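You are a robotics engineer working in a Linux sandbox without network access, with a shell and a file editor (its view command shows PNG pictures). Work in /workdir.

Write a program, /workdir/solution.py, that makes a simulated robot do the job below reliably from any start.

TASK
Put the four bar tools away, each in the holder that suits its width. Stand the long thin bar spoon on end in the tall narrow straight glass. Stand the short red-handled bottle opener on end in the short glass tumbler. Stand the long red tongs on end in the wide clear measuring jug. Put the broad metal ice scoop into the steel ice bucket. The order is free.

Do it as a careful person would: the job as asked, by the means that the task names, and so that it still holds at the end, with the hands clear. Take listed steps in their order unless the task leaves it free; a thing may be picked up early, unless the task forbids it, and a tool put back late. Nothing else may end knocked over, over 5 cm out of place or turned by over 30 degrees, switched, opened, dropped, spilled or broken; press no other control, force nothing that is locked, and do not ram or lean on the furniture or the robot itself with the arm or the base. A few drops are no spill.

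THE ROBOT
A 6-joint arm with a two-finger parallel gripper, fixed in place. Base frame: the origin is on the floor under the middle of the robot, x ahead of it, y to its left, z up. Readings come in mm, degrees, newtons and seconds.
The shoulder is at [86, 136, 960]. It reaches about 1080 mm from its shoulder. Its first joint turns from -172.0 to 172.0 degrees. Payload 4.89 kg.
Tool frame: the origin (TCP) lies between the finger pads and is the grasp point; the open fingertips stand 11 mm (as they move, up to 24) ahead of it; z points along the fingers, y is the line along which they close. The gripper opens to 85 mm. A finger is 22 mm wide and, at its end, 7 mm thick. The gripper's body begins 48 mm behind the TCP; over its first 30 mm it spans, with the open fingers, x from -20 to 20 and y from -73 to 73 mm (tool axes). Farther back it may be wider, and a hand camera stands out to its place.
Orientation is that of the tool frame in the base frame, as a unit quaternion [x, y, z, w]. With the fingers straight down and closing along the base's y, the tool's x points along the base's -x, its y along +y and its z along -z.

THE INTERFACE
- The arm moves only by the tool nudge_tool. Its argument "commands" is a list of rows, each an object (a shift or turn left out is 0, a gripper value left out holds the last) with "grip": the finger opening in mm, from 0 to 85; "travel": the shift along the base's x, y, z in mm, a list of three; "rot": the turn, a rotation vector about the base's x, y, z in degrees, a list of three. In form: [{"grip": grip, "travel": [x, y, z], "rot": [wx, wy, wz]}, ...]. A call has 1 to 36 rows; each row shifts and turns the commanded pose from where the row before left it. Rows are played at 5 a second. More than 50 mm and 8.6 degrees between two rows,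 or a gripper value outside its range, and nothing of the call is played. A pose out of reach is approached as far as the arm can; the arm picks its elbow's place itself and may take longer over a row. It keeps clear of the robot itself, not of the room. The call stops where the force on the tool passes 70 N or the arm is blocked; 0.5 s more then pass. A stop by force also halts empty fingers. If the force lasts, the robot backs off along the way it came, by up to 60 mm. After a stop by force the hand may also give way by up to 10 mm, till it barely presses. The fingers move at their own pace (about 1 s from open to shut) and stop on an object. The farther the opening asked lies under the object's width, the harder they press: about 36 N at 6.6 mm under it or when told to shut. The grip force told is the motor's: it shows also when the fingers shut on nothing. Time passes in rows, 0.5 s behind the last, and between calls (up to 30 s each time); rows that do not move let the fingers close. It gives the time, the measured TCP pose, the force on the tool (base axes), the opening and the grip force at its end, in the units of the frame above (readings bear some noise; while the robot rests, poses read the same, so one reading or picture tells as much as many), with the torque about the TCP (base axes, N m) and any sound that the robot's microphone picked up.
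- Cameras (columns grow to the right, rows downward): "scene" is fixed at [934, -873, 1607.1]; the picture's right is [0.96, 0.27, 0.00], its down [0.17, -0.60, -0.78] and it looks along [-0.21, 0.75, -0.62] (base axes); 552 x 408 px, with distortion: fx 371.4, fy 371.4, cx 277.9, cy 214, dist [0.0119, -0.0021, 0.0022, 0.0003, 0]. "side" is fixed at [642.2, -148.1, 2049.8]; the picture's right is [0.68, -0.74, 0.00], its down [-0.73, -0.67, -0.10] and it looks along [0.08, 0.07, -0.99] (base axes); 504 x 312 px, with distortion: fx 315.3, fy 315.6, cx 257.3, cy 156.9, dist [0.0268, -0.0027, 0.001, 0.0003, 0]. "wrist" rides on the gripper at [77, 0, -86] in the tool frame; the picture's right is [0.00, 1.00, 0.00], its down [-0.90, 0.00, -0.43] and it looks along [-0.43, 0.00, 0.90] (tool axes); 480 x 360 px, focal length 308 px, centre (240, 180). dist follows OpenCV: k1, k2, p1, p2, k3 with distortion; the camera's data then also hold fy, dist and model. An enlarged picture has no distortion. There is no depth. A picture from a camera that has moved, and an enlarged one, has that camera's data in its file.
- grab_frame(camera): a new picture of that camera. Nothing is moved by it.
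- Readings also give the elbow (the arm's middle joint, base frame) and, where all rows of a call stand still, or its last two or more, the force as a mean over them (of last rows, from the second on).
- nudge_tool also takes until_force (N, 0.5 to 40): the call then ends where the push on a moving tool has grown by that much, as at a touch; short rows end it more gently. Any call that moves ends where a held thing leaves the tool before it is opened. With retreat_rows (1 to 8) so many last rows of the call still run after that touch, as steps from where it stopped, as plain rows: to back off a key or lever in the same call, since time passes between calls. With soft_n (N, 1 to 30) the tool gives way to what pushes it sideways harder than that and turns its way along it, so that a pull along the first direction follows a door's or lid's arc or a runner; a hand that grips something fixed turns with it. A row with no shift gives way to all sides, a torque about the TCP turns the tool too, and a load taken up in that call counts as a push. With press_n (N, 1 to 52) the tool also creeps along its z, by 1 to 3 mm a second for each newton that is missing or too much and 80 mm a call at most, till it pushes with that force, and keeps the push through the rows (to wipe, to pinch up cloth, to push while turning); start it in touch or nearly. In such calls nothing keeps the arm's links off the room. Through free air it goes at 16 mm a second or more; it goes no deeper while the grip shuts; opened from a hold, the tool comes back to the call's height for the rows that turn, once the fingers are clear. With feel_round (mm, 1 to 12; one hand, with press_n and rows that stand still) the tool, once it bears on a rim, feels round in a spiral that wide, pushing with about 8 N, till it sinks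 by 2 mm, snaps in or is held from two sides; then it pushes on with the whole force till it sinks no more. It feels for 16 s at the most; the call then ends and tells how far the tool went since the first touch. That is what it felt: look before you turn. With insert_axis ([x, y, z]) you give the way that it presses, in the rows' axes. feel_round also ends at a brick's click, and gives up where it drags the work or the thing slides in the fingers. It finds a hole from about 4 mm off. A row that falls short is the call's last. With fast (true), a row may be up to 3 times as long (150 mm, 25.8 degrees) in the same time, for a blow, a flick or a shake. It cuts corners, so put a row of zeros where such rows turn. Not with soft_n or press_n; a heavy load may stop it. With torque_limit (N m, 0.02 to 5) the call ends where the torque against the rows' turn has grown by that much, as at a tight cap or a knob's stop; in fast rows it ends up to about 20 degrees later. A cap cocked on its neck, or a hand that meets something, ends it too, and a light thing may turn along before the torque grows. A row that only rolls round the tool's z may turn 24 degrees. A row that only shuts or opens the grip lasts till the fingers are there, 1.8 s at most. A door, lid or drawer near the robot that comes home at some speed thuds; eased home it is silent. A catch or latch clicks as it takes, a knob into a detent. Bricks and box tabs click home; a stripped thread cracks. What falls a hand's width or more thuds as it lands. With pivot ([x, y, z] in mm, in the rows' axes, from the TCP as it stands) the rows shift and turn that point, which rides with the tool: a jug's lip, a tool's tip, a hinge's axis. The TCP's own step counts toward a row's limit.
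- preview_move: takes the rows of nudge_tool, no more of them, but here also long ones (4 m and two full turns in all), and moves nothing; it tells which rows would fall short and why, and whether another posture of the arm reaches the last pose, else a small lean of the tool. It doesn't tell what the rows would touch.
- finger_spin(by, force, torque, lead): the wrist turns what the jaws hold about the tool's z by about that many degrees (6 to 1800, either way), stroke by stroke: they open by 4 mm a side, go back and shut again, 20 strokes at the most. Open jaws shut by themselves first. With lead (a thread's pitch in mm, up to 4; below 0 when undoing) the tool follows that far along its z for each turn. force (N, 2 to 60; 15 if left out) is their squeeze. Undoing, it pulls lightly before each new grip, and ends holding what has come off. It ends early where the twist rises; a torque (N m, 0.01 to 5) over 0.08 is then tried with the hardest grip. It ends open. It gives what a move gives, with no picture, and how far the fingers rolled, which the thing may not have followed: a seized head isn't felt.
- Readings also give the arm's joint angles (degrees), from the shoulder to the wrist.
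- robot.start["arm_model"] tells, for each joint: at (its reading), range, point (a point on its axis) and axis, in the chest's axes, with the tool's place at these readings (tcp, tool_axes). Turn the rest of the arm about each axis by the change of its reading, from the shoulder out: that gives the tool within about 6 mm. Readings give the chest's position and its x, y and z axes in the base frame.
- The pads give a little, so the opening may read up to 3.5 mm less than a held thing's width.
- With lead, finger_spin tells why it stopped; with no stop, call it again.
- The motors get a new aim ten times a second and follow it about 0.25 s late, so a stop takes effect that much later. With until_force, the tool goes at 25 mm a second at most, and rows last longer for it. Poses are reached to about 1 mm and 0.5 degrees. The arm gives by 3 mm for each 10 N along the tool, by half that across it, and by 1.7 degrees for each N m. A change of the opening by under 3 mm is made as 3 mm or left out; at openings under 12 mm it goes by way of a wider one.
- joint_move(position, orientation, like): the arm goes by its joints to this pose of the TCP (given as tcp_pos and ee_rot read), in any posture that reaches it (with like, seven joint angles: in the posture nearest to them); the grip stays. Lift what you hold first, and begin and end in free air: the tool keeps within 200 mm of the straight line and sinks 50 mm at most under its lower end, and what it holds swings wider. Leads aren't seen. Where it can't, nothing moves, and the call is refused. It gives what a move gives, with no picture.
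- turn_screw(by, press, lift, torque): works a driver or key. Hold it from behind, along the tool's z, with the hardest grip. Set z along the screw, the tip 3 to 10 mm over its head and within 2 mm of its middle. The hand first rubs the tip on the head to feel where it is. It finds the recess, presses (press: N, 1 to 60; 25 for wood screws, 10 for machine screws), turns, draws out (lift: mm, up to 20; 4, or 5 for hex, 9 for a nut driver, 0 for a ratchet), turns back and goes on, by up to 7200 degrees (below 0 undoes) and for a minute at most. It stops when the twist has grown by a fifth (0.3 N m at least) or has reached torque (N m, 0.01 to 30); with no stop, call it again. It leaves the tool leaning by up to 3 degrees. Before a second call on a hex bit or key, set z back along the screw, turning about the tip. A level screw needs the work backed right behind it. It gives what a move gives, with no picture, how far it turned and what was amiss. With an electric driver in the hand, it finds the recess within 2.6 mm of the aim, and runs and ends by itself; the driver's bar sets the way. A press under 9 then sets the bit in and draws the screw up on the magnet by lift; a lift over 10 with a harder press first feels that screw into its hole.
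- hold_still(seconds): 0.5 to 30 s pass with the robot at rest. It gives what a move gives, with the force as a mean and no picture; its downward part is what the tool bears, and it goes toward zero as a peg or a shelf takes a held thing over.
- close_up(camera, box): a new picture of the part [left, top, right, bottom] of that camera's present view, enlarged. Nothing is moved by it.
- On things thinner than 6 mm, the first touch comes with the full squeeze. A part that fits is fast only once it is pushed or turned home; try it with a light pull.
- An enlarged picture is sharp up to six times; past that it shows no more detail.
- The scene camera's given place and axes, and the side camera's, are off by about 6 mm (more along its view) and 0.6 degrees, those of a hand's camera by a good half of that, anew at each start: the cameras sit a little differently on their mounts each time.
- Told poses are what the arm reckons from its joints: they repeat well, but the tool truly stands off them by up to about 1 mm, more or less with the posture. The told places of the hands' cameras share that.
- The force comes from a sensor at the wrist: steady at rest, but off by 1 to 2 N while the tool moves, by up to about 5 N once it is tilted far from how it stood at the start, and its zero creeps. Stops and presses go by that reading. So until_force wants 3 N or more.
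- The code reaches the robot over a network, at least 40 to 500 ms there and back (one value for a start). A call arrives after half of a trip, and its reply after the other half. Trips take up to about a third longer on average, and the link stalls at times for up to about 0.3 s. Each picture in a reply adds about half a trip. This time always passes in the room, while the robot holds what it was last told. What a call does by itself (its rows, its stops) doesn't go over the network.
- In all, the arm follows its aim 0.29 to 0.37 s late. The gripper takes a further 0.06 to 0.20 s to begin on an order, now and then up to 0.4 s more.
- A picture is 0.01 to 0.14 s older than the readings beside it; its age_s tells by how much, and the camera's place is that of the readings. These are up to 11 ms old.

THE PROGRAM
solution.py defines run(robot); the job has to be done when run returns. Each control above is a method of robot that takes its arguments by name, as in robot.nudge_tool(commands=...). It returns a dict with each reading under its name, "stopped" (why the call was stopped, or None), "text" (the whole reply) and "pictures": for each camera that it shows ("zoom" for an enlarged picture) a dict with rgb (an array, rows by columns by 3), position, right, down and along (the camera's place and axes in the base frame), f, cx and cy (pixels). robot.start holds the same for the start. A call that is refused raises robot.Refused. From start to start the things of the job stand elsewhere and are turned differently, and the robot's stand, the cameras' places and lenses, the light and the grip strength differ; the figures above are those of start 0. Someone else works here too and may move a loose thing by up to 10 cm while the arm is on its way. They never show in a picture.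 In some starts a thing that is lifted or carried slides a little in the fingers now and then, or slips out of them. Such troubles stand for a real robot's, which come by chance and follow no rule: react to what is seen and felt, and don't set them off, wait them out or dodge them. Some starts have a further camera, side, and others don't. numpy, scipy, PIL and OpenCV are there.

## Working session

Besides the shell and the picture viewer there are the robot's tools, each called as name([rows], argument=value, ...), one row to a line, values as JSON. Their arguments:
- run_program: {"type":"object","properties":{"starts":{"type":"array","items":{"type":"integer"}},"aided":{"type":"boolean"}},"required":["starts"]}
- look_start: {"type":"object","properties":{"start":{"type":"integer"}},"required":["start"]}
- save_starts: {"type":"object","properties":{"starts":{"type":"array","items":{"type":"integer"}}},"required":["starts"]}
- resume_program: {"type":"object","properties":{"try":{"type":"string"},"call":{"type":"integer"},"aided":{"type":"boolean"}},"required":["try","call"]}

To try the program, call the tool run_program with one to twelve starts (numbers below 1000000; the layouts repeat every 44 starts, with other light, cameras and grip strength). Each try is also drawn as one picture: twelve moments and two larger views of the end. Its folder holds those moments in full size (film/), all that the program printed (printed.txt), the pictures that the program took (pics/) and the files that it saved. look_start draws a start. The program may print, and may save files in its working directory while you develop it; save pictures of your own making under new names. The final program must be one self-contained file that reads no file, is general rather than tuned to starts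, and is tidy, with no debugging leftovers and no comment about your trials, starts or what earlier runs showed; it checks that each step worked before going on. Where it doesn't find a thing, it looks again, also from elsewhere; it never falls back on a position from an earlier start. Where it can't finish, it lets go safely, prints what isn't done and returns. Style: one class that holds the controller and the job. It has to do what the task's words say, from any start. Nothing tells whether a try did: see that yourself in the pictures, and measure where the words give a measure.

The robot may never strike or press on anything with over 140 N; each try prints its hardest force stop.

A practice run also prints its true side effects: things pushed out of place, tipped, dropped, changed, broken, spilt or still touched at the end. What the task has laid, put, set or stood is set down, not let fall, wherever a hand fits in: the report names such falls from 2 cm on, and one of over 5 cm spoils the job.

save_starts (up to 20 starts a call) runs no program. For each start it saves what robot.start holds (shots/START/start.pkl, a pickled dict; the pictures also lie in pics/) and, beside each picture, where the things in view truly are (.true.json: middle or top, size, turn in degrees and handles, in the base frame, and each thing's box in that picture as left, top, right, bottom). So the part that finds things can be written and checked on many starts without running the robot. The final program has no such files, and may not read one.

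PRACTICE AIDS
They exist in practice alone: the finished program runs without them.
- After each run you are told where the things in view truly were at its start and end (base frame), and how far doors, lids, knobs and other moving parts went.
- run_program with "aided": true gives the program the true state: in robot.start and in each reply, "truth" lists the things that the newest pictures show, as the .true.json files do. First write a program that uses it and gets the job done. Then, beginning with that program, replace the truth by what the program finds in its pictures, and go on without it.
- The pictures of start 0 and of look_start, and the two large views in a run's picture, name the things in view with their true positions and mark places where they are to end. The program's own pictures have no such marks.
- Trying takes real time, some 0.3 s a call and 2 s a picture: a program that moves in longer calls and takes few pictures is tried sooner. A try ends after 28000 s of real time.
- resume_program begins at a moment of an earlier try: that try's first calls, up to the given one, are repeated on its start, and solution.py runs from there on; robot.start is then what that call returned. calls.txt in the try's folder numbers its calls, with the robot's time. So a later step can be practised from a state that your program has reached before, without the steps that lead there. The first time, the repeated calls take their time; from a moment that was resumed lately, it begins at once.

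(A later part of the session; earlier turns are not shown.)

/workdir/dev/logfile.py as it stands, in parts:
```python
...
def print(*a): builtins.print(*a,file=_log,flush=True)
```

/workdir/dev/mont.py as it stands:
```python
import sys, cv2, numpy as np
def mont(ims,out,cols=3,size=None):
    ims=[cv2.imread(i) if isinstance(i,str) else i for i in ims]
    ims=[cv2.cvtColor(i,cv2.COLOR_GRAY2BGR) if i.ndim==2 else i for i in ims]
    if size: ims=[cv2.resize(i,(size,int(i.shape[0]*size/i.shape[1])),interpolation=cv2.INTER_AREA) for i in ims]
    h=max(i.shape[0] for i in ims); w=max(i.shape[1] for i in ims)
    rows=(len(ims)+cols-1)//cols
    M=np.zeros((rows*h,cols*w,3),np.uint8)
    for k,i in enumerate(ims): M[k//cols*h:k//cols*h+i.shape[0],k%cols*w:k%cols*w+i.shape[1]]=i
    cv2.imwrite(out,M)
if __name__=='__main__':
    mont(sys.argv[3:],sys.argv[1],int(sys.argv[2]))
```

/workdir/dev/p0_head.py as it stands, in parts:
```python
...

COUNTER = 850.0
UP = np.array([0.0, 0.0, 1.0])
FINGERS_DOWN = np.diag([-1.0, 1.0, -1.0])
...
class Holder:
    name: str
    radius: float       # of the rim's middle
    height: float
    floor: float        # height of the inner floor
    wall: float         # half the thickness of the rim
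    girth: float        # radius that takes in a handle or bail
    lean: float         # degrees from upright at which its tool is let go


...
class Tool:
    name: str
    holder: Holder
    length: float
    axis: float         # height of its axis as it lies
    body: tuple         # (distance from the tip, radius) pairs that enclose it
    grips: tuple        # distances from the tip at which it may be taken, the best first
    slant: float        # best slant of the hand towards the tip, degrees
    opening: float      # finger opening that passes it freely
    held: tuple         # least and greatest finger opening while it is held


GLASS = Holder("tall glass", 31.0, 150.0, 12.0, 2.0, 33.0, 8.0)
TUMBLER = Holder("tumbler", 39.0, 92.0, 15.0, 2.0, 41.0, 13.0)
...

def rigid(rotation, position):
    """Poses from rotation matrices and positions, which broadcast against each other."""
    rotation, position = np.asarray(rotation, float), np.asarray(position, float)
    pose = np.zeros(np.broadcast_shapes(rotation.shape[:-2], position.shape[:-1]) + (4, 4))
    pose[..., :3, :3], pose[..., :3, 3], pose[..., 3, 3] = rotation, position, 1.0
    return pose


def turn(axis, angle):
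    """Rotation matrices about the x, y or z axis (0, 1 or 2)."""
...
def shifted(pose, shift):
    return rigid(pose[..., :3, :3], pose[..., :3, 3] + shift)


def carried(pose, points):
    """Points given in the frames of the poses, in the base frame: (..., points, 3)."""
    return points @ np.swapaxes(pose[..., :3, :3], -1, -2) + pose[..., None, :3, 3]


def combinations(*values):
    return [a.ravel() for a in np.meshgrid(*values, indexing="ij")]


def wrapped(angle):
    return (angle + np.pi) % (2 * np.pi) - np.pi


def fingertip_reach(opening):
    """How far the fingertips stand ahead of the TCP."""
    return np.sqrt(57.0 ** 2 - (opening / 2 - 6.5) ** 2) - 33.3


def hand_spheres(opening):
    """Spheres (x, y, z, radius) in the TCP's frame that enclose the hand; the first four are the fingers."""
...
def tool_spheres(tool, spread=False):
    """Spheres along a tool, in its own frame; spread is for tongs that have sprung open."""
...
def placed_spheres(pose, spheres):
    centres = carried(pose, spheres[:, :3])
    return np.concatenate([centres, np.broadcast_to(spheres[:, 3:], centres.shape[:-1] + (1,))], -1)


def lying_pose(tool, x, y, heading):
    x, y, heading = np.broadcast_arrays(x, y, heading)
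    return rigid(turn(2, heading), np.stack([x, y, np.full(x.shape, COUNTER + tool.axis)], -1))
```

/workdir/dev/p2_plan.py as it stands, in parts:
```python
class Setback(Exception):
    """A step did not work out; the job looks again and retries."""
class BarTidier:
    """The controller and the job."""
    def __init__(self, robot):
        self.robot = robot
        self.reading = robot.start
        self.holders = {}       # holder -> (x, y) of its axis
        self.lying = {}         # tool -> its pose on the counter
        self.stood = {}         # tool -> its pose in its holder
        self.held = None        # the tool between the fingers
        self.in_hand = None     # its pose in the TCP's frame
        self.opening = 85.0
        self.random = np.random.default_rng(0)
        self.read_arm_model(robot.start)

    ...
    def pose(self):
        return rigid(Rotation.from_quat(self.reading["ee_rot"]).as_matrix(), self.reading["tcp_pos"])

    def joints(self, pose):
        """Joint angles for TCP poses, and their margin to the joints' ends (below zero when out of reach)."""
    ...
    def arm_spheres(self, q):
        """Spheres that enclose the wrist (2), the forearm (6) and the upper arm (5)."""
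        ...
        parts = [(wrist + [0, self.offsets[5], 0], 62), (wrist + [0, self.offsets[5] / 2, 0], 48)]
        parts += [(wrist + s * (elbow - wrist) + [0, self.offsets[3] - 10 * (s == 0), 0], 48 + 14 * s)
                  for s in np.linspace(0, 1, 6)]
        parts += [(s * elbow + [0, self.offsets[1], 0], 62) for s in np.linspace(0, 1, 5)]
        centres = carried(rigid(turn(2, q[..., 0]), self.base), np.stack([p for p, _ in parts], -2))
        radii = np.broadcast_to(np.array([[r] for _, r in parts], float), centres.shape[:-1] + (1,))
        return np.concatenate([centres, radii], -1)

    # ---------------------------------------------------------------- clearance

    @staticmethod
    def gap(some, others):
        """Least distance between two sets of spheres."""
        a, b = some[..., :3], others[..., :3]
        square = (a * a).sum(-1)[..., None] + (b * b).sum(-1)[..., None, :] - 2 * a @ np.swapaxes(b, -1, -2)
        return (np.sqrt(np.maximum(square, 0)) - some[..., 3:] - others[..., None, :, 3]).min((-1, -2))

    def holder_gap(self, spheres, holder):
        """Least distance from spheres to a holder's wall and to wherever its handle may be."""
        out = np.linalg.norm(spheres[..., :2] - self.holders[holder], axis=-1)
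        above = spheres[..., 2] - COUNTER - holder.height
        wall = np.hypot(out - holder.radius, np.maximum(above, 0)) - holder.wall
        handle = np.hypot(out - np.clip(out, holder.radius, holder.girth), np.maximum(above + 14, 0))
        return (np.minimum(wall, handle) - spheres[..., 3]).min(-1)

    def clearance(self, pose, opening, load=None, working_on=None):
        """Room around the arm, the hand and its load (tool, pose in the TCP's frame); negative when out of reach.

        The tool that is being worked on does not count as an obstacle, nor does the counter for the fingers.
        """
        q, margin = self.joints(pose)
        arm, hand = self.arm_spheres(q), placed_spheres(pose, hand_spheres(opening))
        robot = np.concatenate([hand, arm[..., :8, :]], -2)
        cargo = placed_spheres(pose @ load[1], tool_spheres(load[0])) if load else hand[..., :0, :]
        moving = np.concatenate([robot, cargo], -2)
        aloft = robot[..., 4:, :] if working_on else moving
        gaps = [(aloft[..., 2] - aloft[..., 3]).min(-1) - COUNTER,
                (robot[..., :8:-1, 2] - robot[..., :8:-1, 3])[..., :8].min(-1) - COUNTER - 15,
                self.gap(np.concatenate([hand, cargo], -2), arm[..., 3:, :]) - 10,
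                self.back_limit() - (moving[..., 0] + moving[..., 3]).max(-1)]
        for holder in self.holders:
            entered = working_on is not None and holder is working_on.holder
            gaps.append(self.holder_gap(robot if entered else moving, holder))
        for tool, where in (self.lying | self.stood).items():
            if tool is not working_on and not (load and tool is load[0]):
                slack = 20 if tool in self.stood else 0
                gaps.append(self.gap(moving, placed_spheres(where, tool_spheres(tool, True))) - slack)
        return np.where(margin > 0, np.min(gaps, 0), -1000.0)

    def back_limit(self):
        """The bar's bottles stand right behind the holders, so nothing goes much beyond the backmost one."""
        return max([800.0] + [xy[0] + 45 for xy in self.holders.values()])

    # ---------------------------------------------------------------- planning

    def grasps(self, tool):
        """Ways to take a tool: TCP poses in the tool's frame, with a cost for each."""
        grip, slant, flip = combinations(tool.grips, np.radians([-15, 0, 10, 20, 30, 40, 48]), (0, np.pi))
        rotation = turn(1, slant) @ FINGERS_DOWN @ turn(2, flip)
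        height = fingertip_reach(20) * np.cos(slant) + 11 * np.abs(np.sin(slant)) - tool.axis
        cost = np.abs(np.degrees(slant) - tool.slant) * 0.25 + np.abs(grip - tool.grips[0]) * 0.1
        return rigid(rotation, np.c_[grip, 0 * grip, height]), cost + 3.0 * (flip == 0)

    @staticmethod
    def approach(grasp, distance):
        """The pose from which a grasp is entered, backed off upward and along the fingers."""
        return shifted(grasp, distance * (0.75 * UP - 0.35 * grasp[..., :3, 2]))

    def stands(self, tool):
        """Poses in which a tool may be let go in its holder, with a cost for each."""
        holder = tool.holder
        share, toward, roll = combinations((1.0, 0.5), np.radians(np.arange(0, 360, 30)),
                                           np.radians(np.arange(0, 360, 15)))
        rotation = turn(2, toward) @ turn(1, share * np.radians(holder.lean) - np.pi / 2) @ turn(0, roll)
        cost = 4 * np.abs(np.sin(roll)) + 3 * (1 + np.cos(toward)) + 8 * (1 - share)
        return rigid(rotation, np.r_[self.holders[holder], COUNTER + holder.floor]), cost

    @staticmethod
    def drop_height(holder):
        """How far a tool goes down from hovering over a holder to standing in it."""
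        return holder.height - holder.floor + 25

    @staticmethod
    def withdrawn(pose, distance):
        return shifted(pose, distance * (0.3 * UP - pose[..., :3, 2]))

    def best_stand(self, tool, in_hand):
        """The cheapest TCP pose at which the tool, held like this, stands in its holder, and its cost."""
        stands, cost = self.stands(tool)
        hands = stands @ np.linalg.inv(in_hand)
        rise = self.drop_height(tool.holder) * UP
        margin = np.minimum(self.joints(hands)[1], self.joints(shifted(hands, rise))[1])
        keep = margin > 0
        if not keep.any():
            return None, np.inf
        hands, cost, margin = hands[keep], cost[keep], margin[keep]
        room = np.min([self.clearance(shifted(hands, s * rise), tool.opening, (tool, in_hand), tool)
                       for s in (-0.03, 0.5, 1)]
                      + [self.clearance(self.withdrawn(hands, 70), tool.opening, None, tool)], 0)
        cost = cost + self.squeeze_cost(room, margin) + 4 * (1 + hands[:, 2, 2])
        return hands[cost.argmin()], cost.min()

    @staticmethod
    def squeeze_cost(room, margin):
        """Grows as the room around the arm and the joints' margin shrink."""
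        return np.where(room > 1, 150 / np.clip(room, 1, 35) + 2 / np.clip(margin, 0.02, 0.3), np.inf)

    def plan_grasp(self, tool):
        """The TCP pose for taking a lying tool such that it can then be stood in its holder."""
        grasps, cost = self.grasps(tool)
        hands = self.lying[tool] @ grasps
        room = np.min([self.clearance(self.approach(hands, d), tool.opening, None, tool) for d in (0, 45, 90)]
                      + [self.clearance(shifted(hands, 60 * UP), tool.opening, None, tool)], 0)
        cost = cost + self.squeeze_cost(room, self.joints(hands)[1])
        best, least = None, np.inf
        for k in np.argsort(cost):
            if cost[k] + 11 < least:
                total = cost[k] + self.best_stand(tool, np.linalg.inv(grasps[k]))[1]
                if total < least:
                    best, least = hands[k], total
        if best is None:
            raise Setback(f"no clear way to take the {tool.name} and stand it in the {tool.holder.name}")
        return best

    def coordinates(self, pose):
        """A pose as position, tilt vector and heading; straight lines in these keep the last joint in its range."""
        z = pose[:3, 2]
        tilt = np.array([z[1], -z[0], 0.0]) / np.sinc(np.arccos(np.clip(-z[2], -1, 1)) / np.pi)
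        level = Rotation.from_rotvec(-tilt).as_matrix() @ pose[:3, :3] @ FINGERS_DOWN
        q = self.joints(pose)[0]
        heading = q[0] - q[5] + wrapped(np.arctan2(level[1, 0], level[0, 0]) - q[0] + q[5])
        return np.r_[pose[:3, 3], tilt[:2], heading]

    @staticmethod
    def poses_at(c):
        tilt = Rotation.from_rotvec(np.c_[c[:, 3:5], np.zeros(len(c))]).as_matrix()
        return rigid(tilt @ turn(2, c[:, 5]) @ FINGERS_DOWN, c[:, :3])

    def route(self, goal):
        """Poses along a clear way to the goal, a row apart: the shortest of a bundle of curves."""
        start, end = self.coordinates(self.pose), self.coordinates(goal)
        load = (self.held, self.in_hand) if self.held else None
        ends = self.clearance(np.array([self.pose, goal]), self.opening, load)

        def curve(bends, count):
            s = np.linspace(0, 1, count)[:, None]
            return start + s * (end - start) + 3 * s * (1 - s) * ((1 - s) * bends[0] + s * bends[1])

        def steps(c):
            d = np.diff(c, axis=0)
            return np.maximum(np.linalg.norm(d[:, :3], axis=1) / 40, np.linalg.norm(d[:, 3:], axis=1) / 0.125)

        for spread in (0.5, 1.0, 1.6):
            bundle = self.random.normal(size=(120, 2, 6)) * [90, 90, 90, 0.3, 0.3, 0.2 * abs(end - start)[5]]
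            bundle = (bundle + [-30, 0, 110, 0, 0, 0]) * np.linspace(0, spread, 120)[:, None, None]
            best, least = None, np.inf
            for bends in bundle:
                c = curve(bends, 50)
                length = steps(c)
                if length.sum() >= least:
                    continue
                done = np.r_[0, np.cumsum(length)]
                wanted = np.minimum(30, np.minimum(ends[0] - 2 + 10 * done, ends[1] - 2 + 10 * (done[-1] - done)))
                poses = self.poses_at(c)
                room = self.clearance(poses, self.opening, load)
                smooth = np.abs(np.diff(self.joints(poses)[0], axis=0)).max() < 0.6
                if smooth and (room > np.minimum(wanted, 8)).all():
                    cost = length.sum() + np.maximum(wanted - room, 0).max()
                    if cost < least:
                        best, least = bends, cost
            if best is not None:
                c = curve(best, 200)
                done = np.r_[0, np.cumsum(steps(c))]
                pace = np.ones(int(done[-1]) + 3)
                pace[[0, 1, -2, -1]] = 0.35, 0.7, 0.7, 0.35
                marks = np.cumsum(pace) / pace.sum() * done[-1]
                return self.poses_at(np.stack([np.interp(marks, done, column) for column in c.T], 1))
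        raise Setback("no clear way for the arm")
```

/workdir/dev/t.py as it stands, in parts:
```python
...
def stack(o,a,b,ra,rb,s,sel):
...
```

```bash
cd /workdir/dev; python3 - <<'E'
s=open('p0_head.py').read()
s=s.replace('''    girth: float        # radius that takes in a handle or bail
''','''    girth: float        # outer radius just under the rim
''')
s=s.replace('''    slant: float        # best slant of the hand towards the tip, degrees
''','''    slants: tuple       # slants of the hand towards the tip in degrees, the best first
''')
a=s.index('GLASS = Holder'); b=s.index('def rigid')
s=s[:a]+'''GLASS = Holder("tall glass", 31.0, 150.0, 12.0, 2.0, 32.0, 6.0)
TUMBLER = Holder("tumbler", 39.0, 92.0, 12.0, 2.0, 40.0, 11.0)
JUG = Holder("measuring jug", 59.0, 145.0, 7.0, 2.0, 60.0, 12.0)
BUCKET = Holder("ice bucket", 87.0, 190.0, 7.0, 6.0, 103.0, 14.0)
HOLDERS = (GLASS, TUMBLER, JUG, BUCKET)
JUG_HANDLE_AND_SPOUT = np.array([(72, 0, 122, 13), (90, 0, 115, 14), (94, 0, 92, 12), (94, 0, 70, 12),
                                 (94, 0, 48, 12), (94, 0, 30, 12), (-60, 0, 136, 14)], float)

OPENER = Tool("bottle opener", TUMBLER, 140.0, 11.0, ((14, 19), (30, 19), (50, 9), (110, 12), (132, 10)),
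              (114.0,), (30, 20, 40, 10, 0, -15), 44.0, (17.0, 26.0))
SCOOP = Tool("ice scoop", BUCKET, 219.0, 25.0, ((22, 30), (40, 38), (108, 38), (145, 10), (210, 12)),
             (195.0, 183.0), (30, 40, 20, 10, 0), 48.0, (17.0, 26.0))
TONGS = Tool("tongs", JUG, 288.0, 15.0, ((10, 15), (60, 14), (240, 12), (276, 15)),
             (190.0, 215.0), (30, 20, 40, 10, 0, -15), 62.0, (9.0, 20.0))
SPOON = Tool("bar spoon", GLASS, 290.0, 3.0, ((10, 11), (30, 12), (45, 4), (270, 4), (283, 8)),
             (225.0, 240.0, 205.0), (0,), 30.0, (1.5, 8.0))
TOOLS = (OPENER, SCOOP, TONGS, SPOON)


'''+s[b:]
s=s.replace('''def lying_pose(tool, x, y, heading):
    x, y, heading = np.broadcast_arrays(x, y, heading)
    return rigid(turn(2, heading), np.stack([x, y, np.full(x.shape, COUNTER + tool.axis)], -1))
''','''def resting_pose(thing, x, y, heading):
    """Poses of a tool that lies, or a holder that stands, on the counter."""
    x, y, heading = np.broadcast_arrays(x, y, heading)
    height = COUNTER + (thing.axis if thing in TOOLS else 0.0)
    return rigid(turn(2, heading), np.stack([x, y, np.full(x.shape, height)], -1))


def sphere_gap(some, others):
    """Least distance between two sets of spheres."""
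    a, b = some[..., :3], others[..., :3]
    square = (a * a).sum(-1)[..., None] + (b * b).sum(-1)[..., None, :] - 2 * a @ np.swapaxes(b, -1, -2)
    return (np.sqrt(np.maximum(square, 0)) - some[..., 3:] - others[..., None, :, 3]).min((-1, -2))
''')
open('p0_head.py','w').write(s)

s=open('p2_plan.py').read()
s=s.replace('''        self.holders = {}       # holder -> (x, y) of its axis
        self.lying = {}         # tool -> its pose on the counter
        self.stood = {}         # tool -> its pose in its holder
''','''        self.where = {}         # the pose of each holder and tool, as last seen
        self.stood = set()      # the tools that are in their holders
''')
a=s.index('    # ---------------------------------------------------------------- clearance')
s=s[:a]+'''    # ---------------------------------------------------------------- clearance

    def holder_gap(self, spheres, holder):
        """Least distance from spheres to a holder's wall, bail, handle and spout."""
        where = self.where[holder]
        out = np.linalg.norm(spheres[..., :2] - where[:2, 3], axis=-1)
        above = spheres[..., 2] - COUNTER - holder.height
        wall = np.hypot(out - holder.radius, np.maximum(above, 0)) - holder.wall
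        bail = np.hypot(out - np.clip(out, holder.radius, holder.girth), np.maximum(above + 14, 0))
        gap = (np.minimum(wall, bail) - spheres[..., 3]).min(-1)
        return np.minimum(gap, sphere_gap(spheres, placed_spheres(where, JUG_HANDLE_AND_SPOUT))) if holder is JUG else gap

    def back_line(self):
        """The bar's bottles and pumps stand right behind the holders: x of the backmost holder's axis."""
        return max([850.0] + [self.where[holder][0, 3] for holder in HOLDERS if holder in self.where])

    def clearance(self, pose, opening, load=None, working_on=None):
        """Room around the arm, the hand and its load (tool, pose in the TCP's frame); negative when out of reach.

        For the tool that is being worked on, the fingers may touch it and the counter, and it may enter its holder.
        """
        q, margin = self.joints(pose)
        arm, hand = self.arm_spheres(q), placed_spheres(pose, hand_spheres(opening))
        robot = np.concatenate([hand, arm[..., :8, :]], -2)
        cargo = placed_spheres(pose @ load[1], tool_spheres(load[0])) if load else hand[..., :0, :]
        moving = np.concatenate([robot, cargo], -2)
        aloft = robot[..., 4:, :] if working_on else moving
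        gaps = [(aloft[..., 2] - aloft[..., 3]).min(-1) - COUNTER,
                (arm[..., :8, 2] - arm[..., :8, 3]).min(-1) - COUNTER - 15,
                sphere_gap(np.concatenate([hand, cargo], -2), arm[..., 3:, :]) - 10,
                self.back_line() + 60 - (moving[..., 0] + moving[..., 3]).max(-1)]
        for thing, where in self.where.items():
            if thing in HOLDERS:
                gaps.append(self.holder_gap(robot if working_on and thing is working_on.holder else moving, thing))
            elif thing is not working_on:
                slack = 12 if thing in self.stood else -6
                gaps.append(sphere_gap(moving, placed_spheres(where, tool_spheres(thing, True))) - slack)
        return np.where(margin > 0, np.min(gaps, 0), -1000.0)

    def strain(self, poses, room, opening):
        """A cost for TCP poses that grows with little room, joints near their ends and a hand near the bottles."""
        hand = placed_spheres(poses, hand_spheres(opening))
        beyond = (hand[..., 0] + hand[..., 3]).max(-1) - self.back_line() + 30
        cost = 200 / np.clip(room, 1, 35) + 2 / np.clip(self.joints(poses)[1], 0.02, 0.3) + np.maximum(beyond, 0) / 2
        return np.where(room > 1, cost, np.inf)

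    # ---------------------------------------------------------------- planning

    @staticmethod
    def grasps(tool):
        """Ways to take a tool: TCP poses in its frame with the fingertips on the counter, and a cost for each."""
        grip, slant, flip = combinations(tool.grips, np.radians(tool.slants), (0, np.pi))
        height = fingertip_reach(20) * np.cos(slant) + 11 * np.abs(np.sin(slant)) - tool.axis
        position = np.c_[grip + 0.7 * height * np.tan(slant), 0 * grip, height]
        cost = np.abs(np.degrees(slant) - tool.slants[0]) * 0.2 + np.abs(grip - tool.grips[0]) * 0.15
        return rigid(turn(1, slant) @ FINGERS_DOWN @ turn(2, flip), position), cost

    @staticmethod
    def approach(grasp, distance):
        """The pose from which a grasp is entered, backed off upward and along the fingers."""
        return shifted(grasp, distance * (0.75 * UP - 0.3 * grasp[..., :3, 2]))

    @staticmethod
    def withdrawn(pose, distance):
        return shifted(pose, distance * (0.3 * UP - pose[..., :3, 2]))

    def stands(self, tool):
        """Poses of a tool that hovers over its holder and that leans in it, and a cost for each pair."""
        holder = tool.holder
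        share, toward, roll = combinations((0.5, 1.0, 1.6), np.radians(np.arange(0, 360, 30)),
                                           np.radians(np.arange(0, 360, 15)))
        lean = np.radians(holder.lean)
        rotation = turn(2, toward) @ turn(1, share * lean - np.pi / 2) @ turn(0, roll)
        set_back = (holder.height - holder.floor) * np.maximum(np.tan(share * lean) - np.tan(lean), 0)
        foot = self.where[holder][:3, 3]
        tip = foot + holder.floor * UP - set_back[:, None] * np.c_[np.cos(toward), np.sin(toward), 0 * toward]
        cost = 5 * np.abs(np.sin(roll)) + 2 * (1 + np.cos(toward)) + 6 * np.abs(share - 1)
        return rigid(rotation, foot + (holder.height + HOVER) * UP), rigid(rotation, tip), cost

    def plan_stand(self, tool, in_hand, like=None):
        """The best TCP poses for hovering and for letting go with the tool held like this, and their cost."""
        hovers, finals, cost = self.stands(tool)
        hovers, finals = hovers @ np.linalg.inv(in_hand), finals @ np.linalg.inv(in_hand)
        keep = np.minimum(self.joints(hovers)[1], self.joints(finals)[1]) > 0
        if not keep.any():
            return None, None, np.inf
        hovers, finals, cost = hovers[keep], finals[keep], cost[keep]
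        room = np.min([self.clearance(poses, tool.opening, (tool, in_hand), tool)
                       for poses in (hovers, (hovers + finals) / 2, shifted(finals, -3 * UP))]
                      + [self.clearance(self.withdrawn(finals, 75), tool.opening, None, tool)], 0)
        cost = cost + np.maximum(self.strain(hovers, room, tool.opening), self.strain(finals, room, tool.opening))
        sight = hovers[:, :3, 3] - self.robot.start["pictures"]["scene"]["position"]
        side_on = np.abs((hovers[:, :3, 1] * sight).sum(-1)) / np.linalg.norm(sight, axis=-1)
        cost = cost + 3 * hovers[:, 2, 2] + 3 + 25 * np.maximum(0.4 - side_on, 0)
        if like is not None:
            cost = cost + 20 * np.linalg.norm(hovers[:, :3, :3] - like[:3, :3], axis=(1, 2))
        best = cost.argmin()
        return hovers[best], finals[best], cost[best]

    def plan_grasp(self, tool):
        """The best TCP pose for taking a lying tool, the pose in which it will then stand, and the cost of both."""
        grasps, cost = self.grasps(tool)
        hands = self.where[tool] @ grasps
        room = np.min([self.clearance(self.approach(hands, d), tool.opening, None, tool) for d in (0, 40, APPROACH)]
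                      + [self.clearance(shifted(hands, LIFT * UP), tool.opening, None, tool)], 0)
        cost = cost + self.strain(hands, room, tool.opening)
        best = None, None, np.inf
        for k in np.argsort(cost):
            if cost[k] + 14 < best[2]:
                in_hand = np.linalg.inv(grasps[k])
                _, final, more = self.plan_stand(tool, in_hand)
                if cost[k] + more < best[2]:
                    best = hands[k], final @ in_hand, cost[k] + more
        return best

    def next_tool(self, tools):
        """The first tool of the cheapest order in which these can be put away."""
        def cheapest(rest, bound):
            first, least = None, bound
            for tool in rest:
                _, standing, cost = self.plan_grasp(tool)
                cost = min(cost, 1000.0 * len(rest))
                if cost + 25 * (len(rest) - 1) < least:
                    if len(rest) > 1:
                        lying = self.where[tool]
                        if standing is not None:
                            self.where[tool] = standing
                            self.stood.add(tool)
                        cost += cheapest([t for t in rest if t is not tool], least - cost)[1]
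                        self.where[tool] = lying
                        self.stood.discard(tool)
                    if cost < least:
                        first, least = tool, cost - 15
            return first, (least + 15 if first else np.inf)

        return cheapest(tools, np.inf)[0]

    def coordinates(self, pose):
        """A pose as position, tilt vector and heading; straight lines in these keep the last joint in its range."""
        z = pose[:3, 2]
        tilt = np.array([z[1], -z[0], 0.0]) / np.sinc(np.arccos(np.clip(-z[2], -1, 1)) / np.pi)
        level = Rotation.from_rotvec(-tilt).as_matrix() @ pose[:3, :3] @ FINGERS_DOWN
        q = self.joints(pose)[0]
        heading = q[0] - q[5] + wrapped(np.arctan2(level[1, 0], level[0, 0]) - q[0] + q[5])
        return np.r_[pose[:3, 3], tilt[:2], heading]

    @staticmethod
    def poses_at(c):
        tilts = np.concatenate([c[..., 3:5], 0 * c[..., 5:]], -1).reshape(-1, 3)
        tilt = Rotation.from_rotvec(tilts).as_matrix().reshape(c.shape[:-1] + (3, 3))
        return rigid(tilt @ turn(2, c[..., 5]) @ FINGERS_DOWN, c[..., :3])

    def drop_risk(self, poses):
        """How badly a slip would end for the held tool at these TCP poses: high up, or near the counter's edges."""
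        middle = carried(poses @ self.in_hand, np.array([[self.held.length / 2, 0, 0]]))[..., 0, :]
        spots = np.array([where[:2, 3] for where in self.where.values()])
        outside = np.maximum(520 - middle[..., 0], 0) + np.maximum(middle[..., 1] - spots[:, 1].max() + 60, 0)
        level = 1 - np.abs((poses @ self.in_hand)[..., 2, 0])
        return (middle[..., 2] - COUNTER) / 200 * (1 + 2 * level) + outside / 50

    def route(self, goal):
        """Poses along a clear way to the goal, a row apart; the way is a curve bent by a random search."""
        start, end = self.coordinates(self.pose), self.coordinates(goal)
        load = (self.held, self.in_hand) if self.held else None
        ends = self.clearance(np.array([self.pose, goal]), self.opening, load) - 3

        def curves(bends, count):
            s = np.linspace(0, 1, count)[:, None]
            weights = np.c_[4 * s * (1 - s) ** 3, 6 * s ** 2 * (1 - s) ** 2, 4 * s ** 3 * (1 - s)]
            c = start + s * (end - start) + weights @ bends
            d = np.diff(c, axis=-2, prepend=c[..., :1, :])
            return c, np.maximum(np.linalg.norm(d[..., :3], axis=-1) / 40, np.linalg.norm(d[..., 3:], axis=-1) / 0.125)

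        def rate(bends, count):
            c, steps = curves(bends, count)
            done, poses = np.cumsum(steps, -1), self.poses_at(c)
            wanted = np.minimum(ends[0] + 5 * done, ends[1] + 5 * (done[..., -1:] - done))
            room = self.clearance(poses, self.opening, load)
            whirl = np.abs(np.diff(self.joints(poses)[0], axis=-2)).max(-1) / (steps[..., 1:] + 0.01)
            fault = np.maximum(np.minimum(wanted, 12) - room, 0).mean(-1) + np.maximum(whirl.max(-1) - 0.3, 0)
            cost = done[..., -1] + 2 * np.maximum(np.minimum(wanted, 45) - room, 0).max(-1).clip(0, 60)
            return cost + ((self.drop_risk(poses) * steps).sum(-1) if load else 0) + 100 * fault + 50 * (fault > 0), fault

        size = min(curves(np.zeros((3, 6)), 2)[1].sum() / 10, 1.0)
        for rise in (100, 250, 400):
            mean = np.tile([-0.2 * rise, 0, rise, 0, 0, 0], (3, 1)) * size
            spread = np.tile([rise, rise, rise, 0.4, 0.4, 0.3 * abs(end - start)[5] + 0.1], (3, 1)) * size
            best = np.array([0 * mean, mean])
            for _ in range(6):
                bends = np.concatenate([best, mean + spread * self.random.normal(size=(50, 3, 6))])
                best = bends[np.argsort(rate(bends, 30)[0])[:8]]
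                mean, spread = best.mean(0), 0.4 * spread + 0.6 * best.std(0)
            cost, fault = rate(best, 100)
            if fault[cost.argmin()] < 0.03:
                c, steps = curves(best[cost.argmin()], 200)
                done = np.cumsum(steps)
                pace = np.ones(int(done[-1]) + 3)
                pace[[0, 1, -2, -1]] = 0.35, 0.7, 0.7, 0.35
                marks = np.cumsum(pace) / pace.sum() * done[-1]
                return self.poses_at(np.stack([np.interp(marks, done, column) for column in c.T], 1))
        raise Setback("no clear way for the arm")

'''
open('p2_plan.py','w').write(s)
s=open('p0_head.py').read()
s=s.replace('''COUNTER = 850.0
''','''COUNTER = 850.0     # height of the counter's top
APPROACH = 100.0    # how far from a grasp the hand stops for a look
LIFT = 45.0         # how far a tool is lifted before it is carried
HOVER = 30.0        # how far over the rim a tool's tip stops for a look
''')
open('p0_head.py','w').write(s)
E
cat > truthutil.py <<'E'
def true_pose(thing,t):
    a=np.radians(t['yaw']); d=np.array([np.cos(a),np.sin(a)]); c=np.array(t['centre'][:2]); e=np.array([d[1],-d[0]])
    if thing in HOLDERS: return resting_pose(thing,*(c-(15*d if thing is JUG else 0)),a)
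    if thing is SCOOP: return resting_pose(thing,*(c-109*d),a)
    tip={'bar spoon':c+145*d,'bottle opener':c+70*d,'tongs':c+134*d+14.5*e}[thing.name]
    return resting_pose(thing,*tip,a+np.pi)
E
cat > t_plan.py <<'E'
import sys,time
from common import load
exec(open('p0_head.py').read()+open('p2_plan.py').read()+open('truthutil.py').read())
class R: pass
def setpose(b,P): b.reading=dict(b.reading,tcp_pos=P[:3,3],ee_rot=Rotation.from_matrix(P[:3,:3]).as_quat())
import pickle; A=pickle.load(open('room.pkl','rb'))
for s in range(int(sys.argv[1]),int(sys.argv[2])):
    d,T=load(s); r=R(); r.start=d; b=BarTidier(r)
    b.where={t:true_pose(t,T[t.name]) for t in TOOLS+HOLDERS}
    out=[];t0=time.time(); todo=list(TOOLS); to=0; tr=0
    while todo:
        t1=time.time(); t=b.next_tool(todo); todo.remove(t); to+=time.time()-t1
        try:
            b.opening=t.opening
            g,_,c=b.plan_grasp(t)
            if g is None: raise Setback(t.name)
            ih=np.linalg.inv(g)@b.where[t]; hv,h,c=b.plan_stand(t,ih)
            G=np.linalg.inv(ih); r1=b.clearance(g,t.opening,None,t)
            t1=time.time()
            n1=len(b.route(b.approach(g,APPROACH))); setpose(b,shifted(g,LIFT*UP)); b.held=t;b.in_hand=ih; b.where.pop(t)
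            w=b.route(hv); tr+=time.time()-t1
            hs=placed_spheres(np.concatenate([w,[h]]),hand_spheres(t.opening)); xm=(hs[...,0]+hs[...,3]).max()+A[s%44][0,2]
            out.append(f"{t.name[-5:]} a{np.degrees(np.arcsin(-G[0,2])):3.0f}{'U' if G[0,0]<0 else 'L'} r{r1:3.0f}/{b.clearance(h,t.opening,(t,ih),t):2.0f} n{len(w)}"+(f" X{xm:.0f}" if xm>1020 else ''))
            b.held=None; b.where[t]=h@ih; b.stood.add(t); setpose(b,b.withdrawn(h,75))
        except Setback as e: out.append('FAIL '+str(e)); b.held=None
    print(s,'|'.join(out),f'{to:.0f}s {tr:.0f}s')
E
export OMP_NUM_THREADS=1; python3 t_plan.py 0 22 > /tmp/a & python3 t_plan.py 22 44 > /tmp/b; wait; cat /tmp/a /tmp/b
```

```text
0 pener a 30U r 34/17 n25|scoop a 40L r 29/20 n18|tongs a 30U r 37/33 n18|spoon a  0U r 35/32 n23 15s 2s
1 pener a 30U r 34/17 n18|scoop a 40U r 31/12 n19|tongs a 30U r 37/33 n23|spoon a  0U r 35/41 n16 12s 2s
2 pener a 30U r 34/14 n25 X1020|scoop a 40L r 29/27 n35|tongs a 30U r 37/32 n23|spoon a  0U r 35/38 n20 11s 2s
3 pener a  0U r 36/15 n32 X1073|scoop a 40U r 31/12 n20|tongs a 30U r 37/32 n20|spoon a  0U r 35/45 n22 12s 2s
4 pener a 30U r 34/19 n29|scoop a 40L r 29/12 n23|tongs a 30U r 37/33 n24|spoon a  0U r 35/27 n19 8s 2s
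5 pener a 30U r 28/17 n17|scoop a 40U r 31/12 n22|tongs a 20U r 18/32 n22|spoon a  0U r 35/30 n18 13s 2s
6 pener a  0U r  7/15 n21|scoop a 40U r 31/12 n24|tongs a 30U r 37/33 n27|spoon a  0U r 35/33 n24 12s 2s
7 scoop a 40U r 31/12 n18|tongs a 10L r 40/27 n24|spoon a  0U r 35/23 n30|pener a 30L r 34/17 n22 15s 2s
8 pener a 30L r  8/10 n24|scoop a 40L r 29/27 n17|tongs a 30U r 37/33 n18|spoon a  0U r 35/32 n29 9s 2s
9 pener a 30L r 34/19 n20|scoop a 40L r 15/23 n41|tongs a 30U r 37/33 n22|spoon a  0U r 35/26 n17 14s 2s
10 pener a 30U r 34/19 n16|tongs a 10U r 21/36 n19|spoon a  0U r 35/42 n26|FAIL ice scoop 8s 2s
11 pener a  0U r 23/11 n14|scoop a 40L r 29/27 n43|tongs a 30U r 37/31 n20|spoon a  0U r 35/34 n27 14s 2s
12 pener a 30U r 34/17 n17|scoop a 40U r 31/12 n23|tongs a 30U r 34/33 n18|spoon a  0U r 35/33 n18 10s 2s
13 pener a 30U r 34/16 n24|scoop a 40L r 29/23 n23|tongs a 30U r 37/33 n17|spoon a  0U r 35/44 n16 17s 2s
14 pener a 30U r 33/17 n18|scoop a 40U r 31/12 n26|tongs a 30L r 37/47 n25|spoon a  0U r 35/32 n22 8s 2s
15 pener a 40U r 30/16 n23|scoop a 40L r 29/12 n25|tongs a 10L r 40/30 n21|spoon a  0U r 35/34 n26 10s 2s
16 pener a 30U r 34/17 n29|scoop a 30L r 13/10 n16|tongs a 30U r 37/33 n17|spoon a  0U r 35/43 n16 13s 2s
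17 pener a 30U r 34/17 n20|scoop a 40U r 31/12 n18|tongs a 30U r 37/33 n20|spoon a  0U r 35/24 n21 12s 2s
18 pener a-15L r 18/10 n37|scoop a 40U r 31/12 n29|tongs a 10L r 40/30 n28|spoon a  0U r 35/38 n23 9s 2s
19 pener a 30U r 20/19 n39|scoop a 40U r 31/12 n24|tongs a 20L r 40/35 n19|spoon a -0L r 16/51 n18 12s 2s
20 pener a 30L r 34/19 n16|scoop a 40L r 29/20 n43|tongs a 10L r 40/29 n25|spoon a  0U r 35/21 n17 18s 2s
21 pener a 30U r 34/17 n18|scoop a 30U r  2/ 6 n18|tongs a 30U r 35/33 n18|spoon a  0U r 35/33 n28 8s 2s
22 pener a 20U r 28/19 n16|scoop a 40L r 29/27 n36|tongs a 30U r 37/28 n25|spoon a  0U r 35/22 n17 20s 2s
23 pener a 30L r 34/19 n16|scoop a 40L r 29/23 n36|tongs a 30U r 37/30 n18|FAIL bar spoon 5s 2s
24 pener a 30U r 34/19 n14|scoop a 40L r 17/27 n19|tongs a 30U r 37/33 n23|spoon a  0U r 35/40 n21 15s 2s
25 pener a 30U r 34/19 n18|scoop a 40U r 31/12 n18 X1055|tongs a 10L r 40/29 n24|spoon a  0U r 35/23 n17 10s 2s
26 pener a  0U r  7/15 n17|scoop a 40U r 31/12 n22|tongs a 30U r 37/33 n18|spoon a  0U r 35/36 n16 9s 2s
27 pener a 30U r 28/17 n18|scoop a 40L r 29/27 n34|tongs a 30U r 37/33 n18|spoon a  0U r 35/32 n17 10s 2s
28 pener a 30U r 34/19 n20|scoop a 40U r 31/12 n19|tongs a 30U r 37/33 n27|spoon a  0U r 35/21 n33 7s 2s
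29 pener a 30L r 34/19 n19|scoop a 30L r 35/15 n28|tongs a 30U r 37/32 n27|spoon a  0U r 35/32 n18 12s 2s
30 pener a 30L r 34/19 n15|scoop a 40U r 31/12 n20|tongs a 30U r 37/30 n20|spoon a  0U r 35/31 n31 16s 2s
31 pener a-15L r 37/11 n22|scoop a 40U r 31/12 n22|tongs a 30U r 37/33 n23|spoon a  0U r 35/21 n19 13s 2s
32 pener a 30U r 13/11 n17|tongs a 30U r 37/33 n22|spoon a  0U r 35/33 n27|FAIL ice scoop 6s 2s
33 pener a 30L r 34/19 n19|scoop a 40U r 31/12 n19|tongs a 30L r 37/31 n23|spoon a  0U r 35/26 n17 12s 2s
34 pener a 30U r 34/19 n31|scoop a 40U r 31/12 n19|tongs a 30U r 37/33 n22|spoon a  0U r 35/22 n23 13s 2s
35 pener a 30U r 17/17 n17|scoop a 30L r 35/10 n33|tongs a 20U r 40/30 n27|spoon a  0U r 29/28 n22 18s 2s
36 pener a 30U r 34/22 n16|scoop a 40U r 31/12 n19|tongs a 30U r 37/33 n18|spoon a  0U r 35/36 n15 10s 2s
37 pener a 30L r 34/17 n22|scoop a 40L r 29/27 n18|tongs a 30U r 37/33 n25|spoon a  0U r 35/34 n18 11s 2s
38 pener a 30U r 29/17 n17|scoop a 40U r 31/12 n22|tongs a 20L r 40/29 n22|spoon a  0U r 35/36 n20 15s 2s
39 pener a 30U r 17/19 n17|scoop a 40L r 29/23 n18|tongs a 30U r 37/33 n18|spoon a  0U r 35/32 n23 13s 2s
40 pener a 30U r 34/19 n19|scoop a 30L r 35/ 6 n26|tongs a 30U r 37/33 n18|spoon a  0U r 35/25 n29 7s 2s
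41 pener a 30U r 34/17 n19|scoop a 40U r 31/12 n30|tongs a 30U r 37/33 n21|spoon a  0U r 35/32 n26 12s 3s
42 pener a 30U r 34/19 n14|tongs a 30U r 37/33 n28|spoon a  0U r 35/37 n16|FAIL ice scoop 9s 2s
43 pener a 10U r 19/18 n18|scoop a 40U r 31/12 n27|tongs a 30U r 37/33 n17|spoon a  0U r 35/24 n31 11s 2s
```

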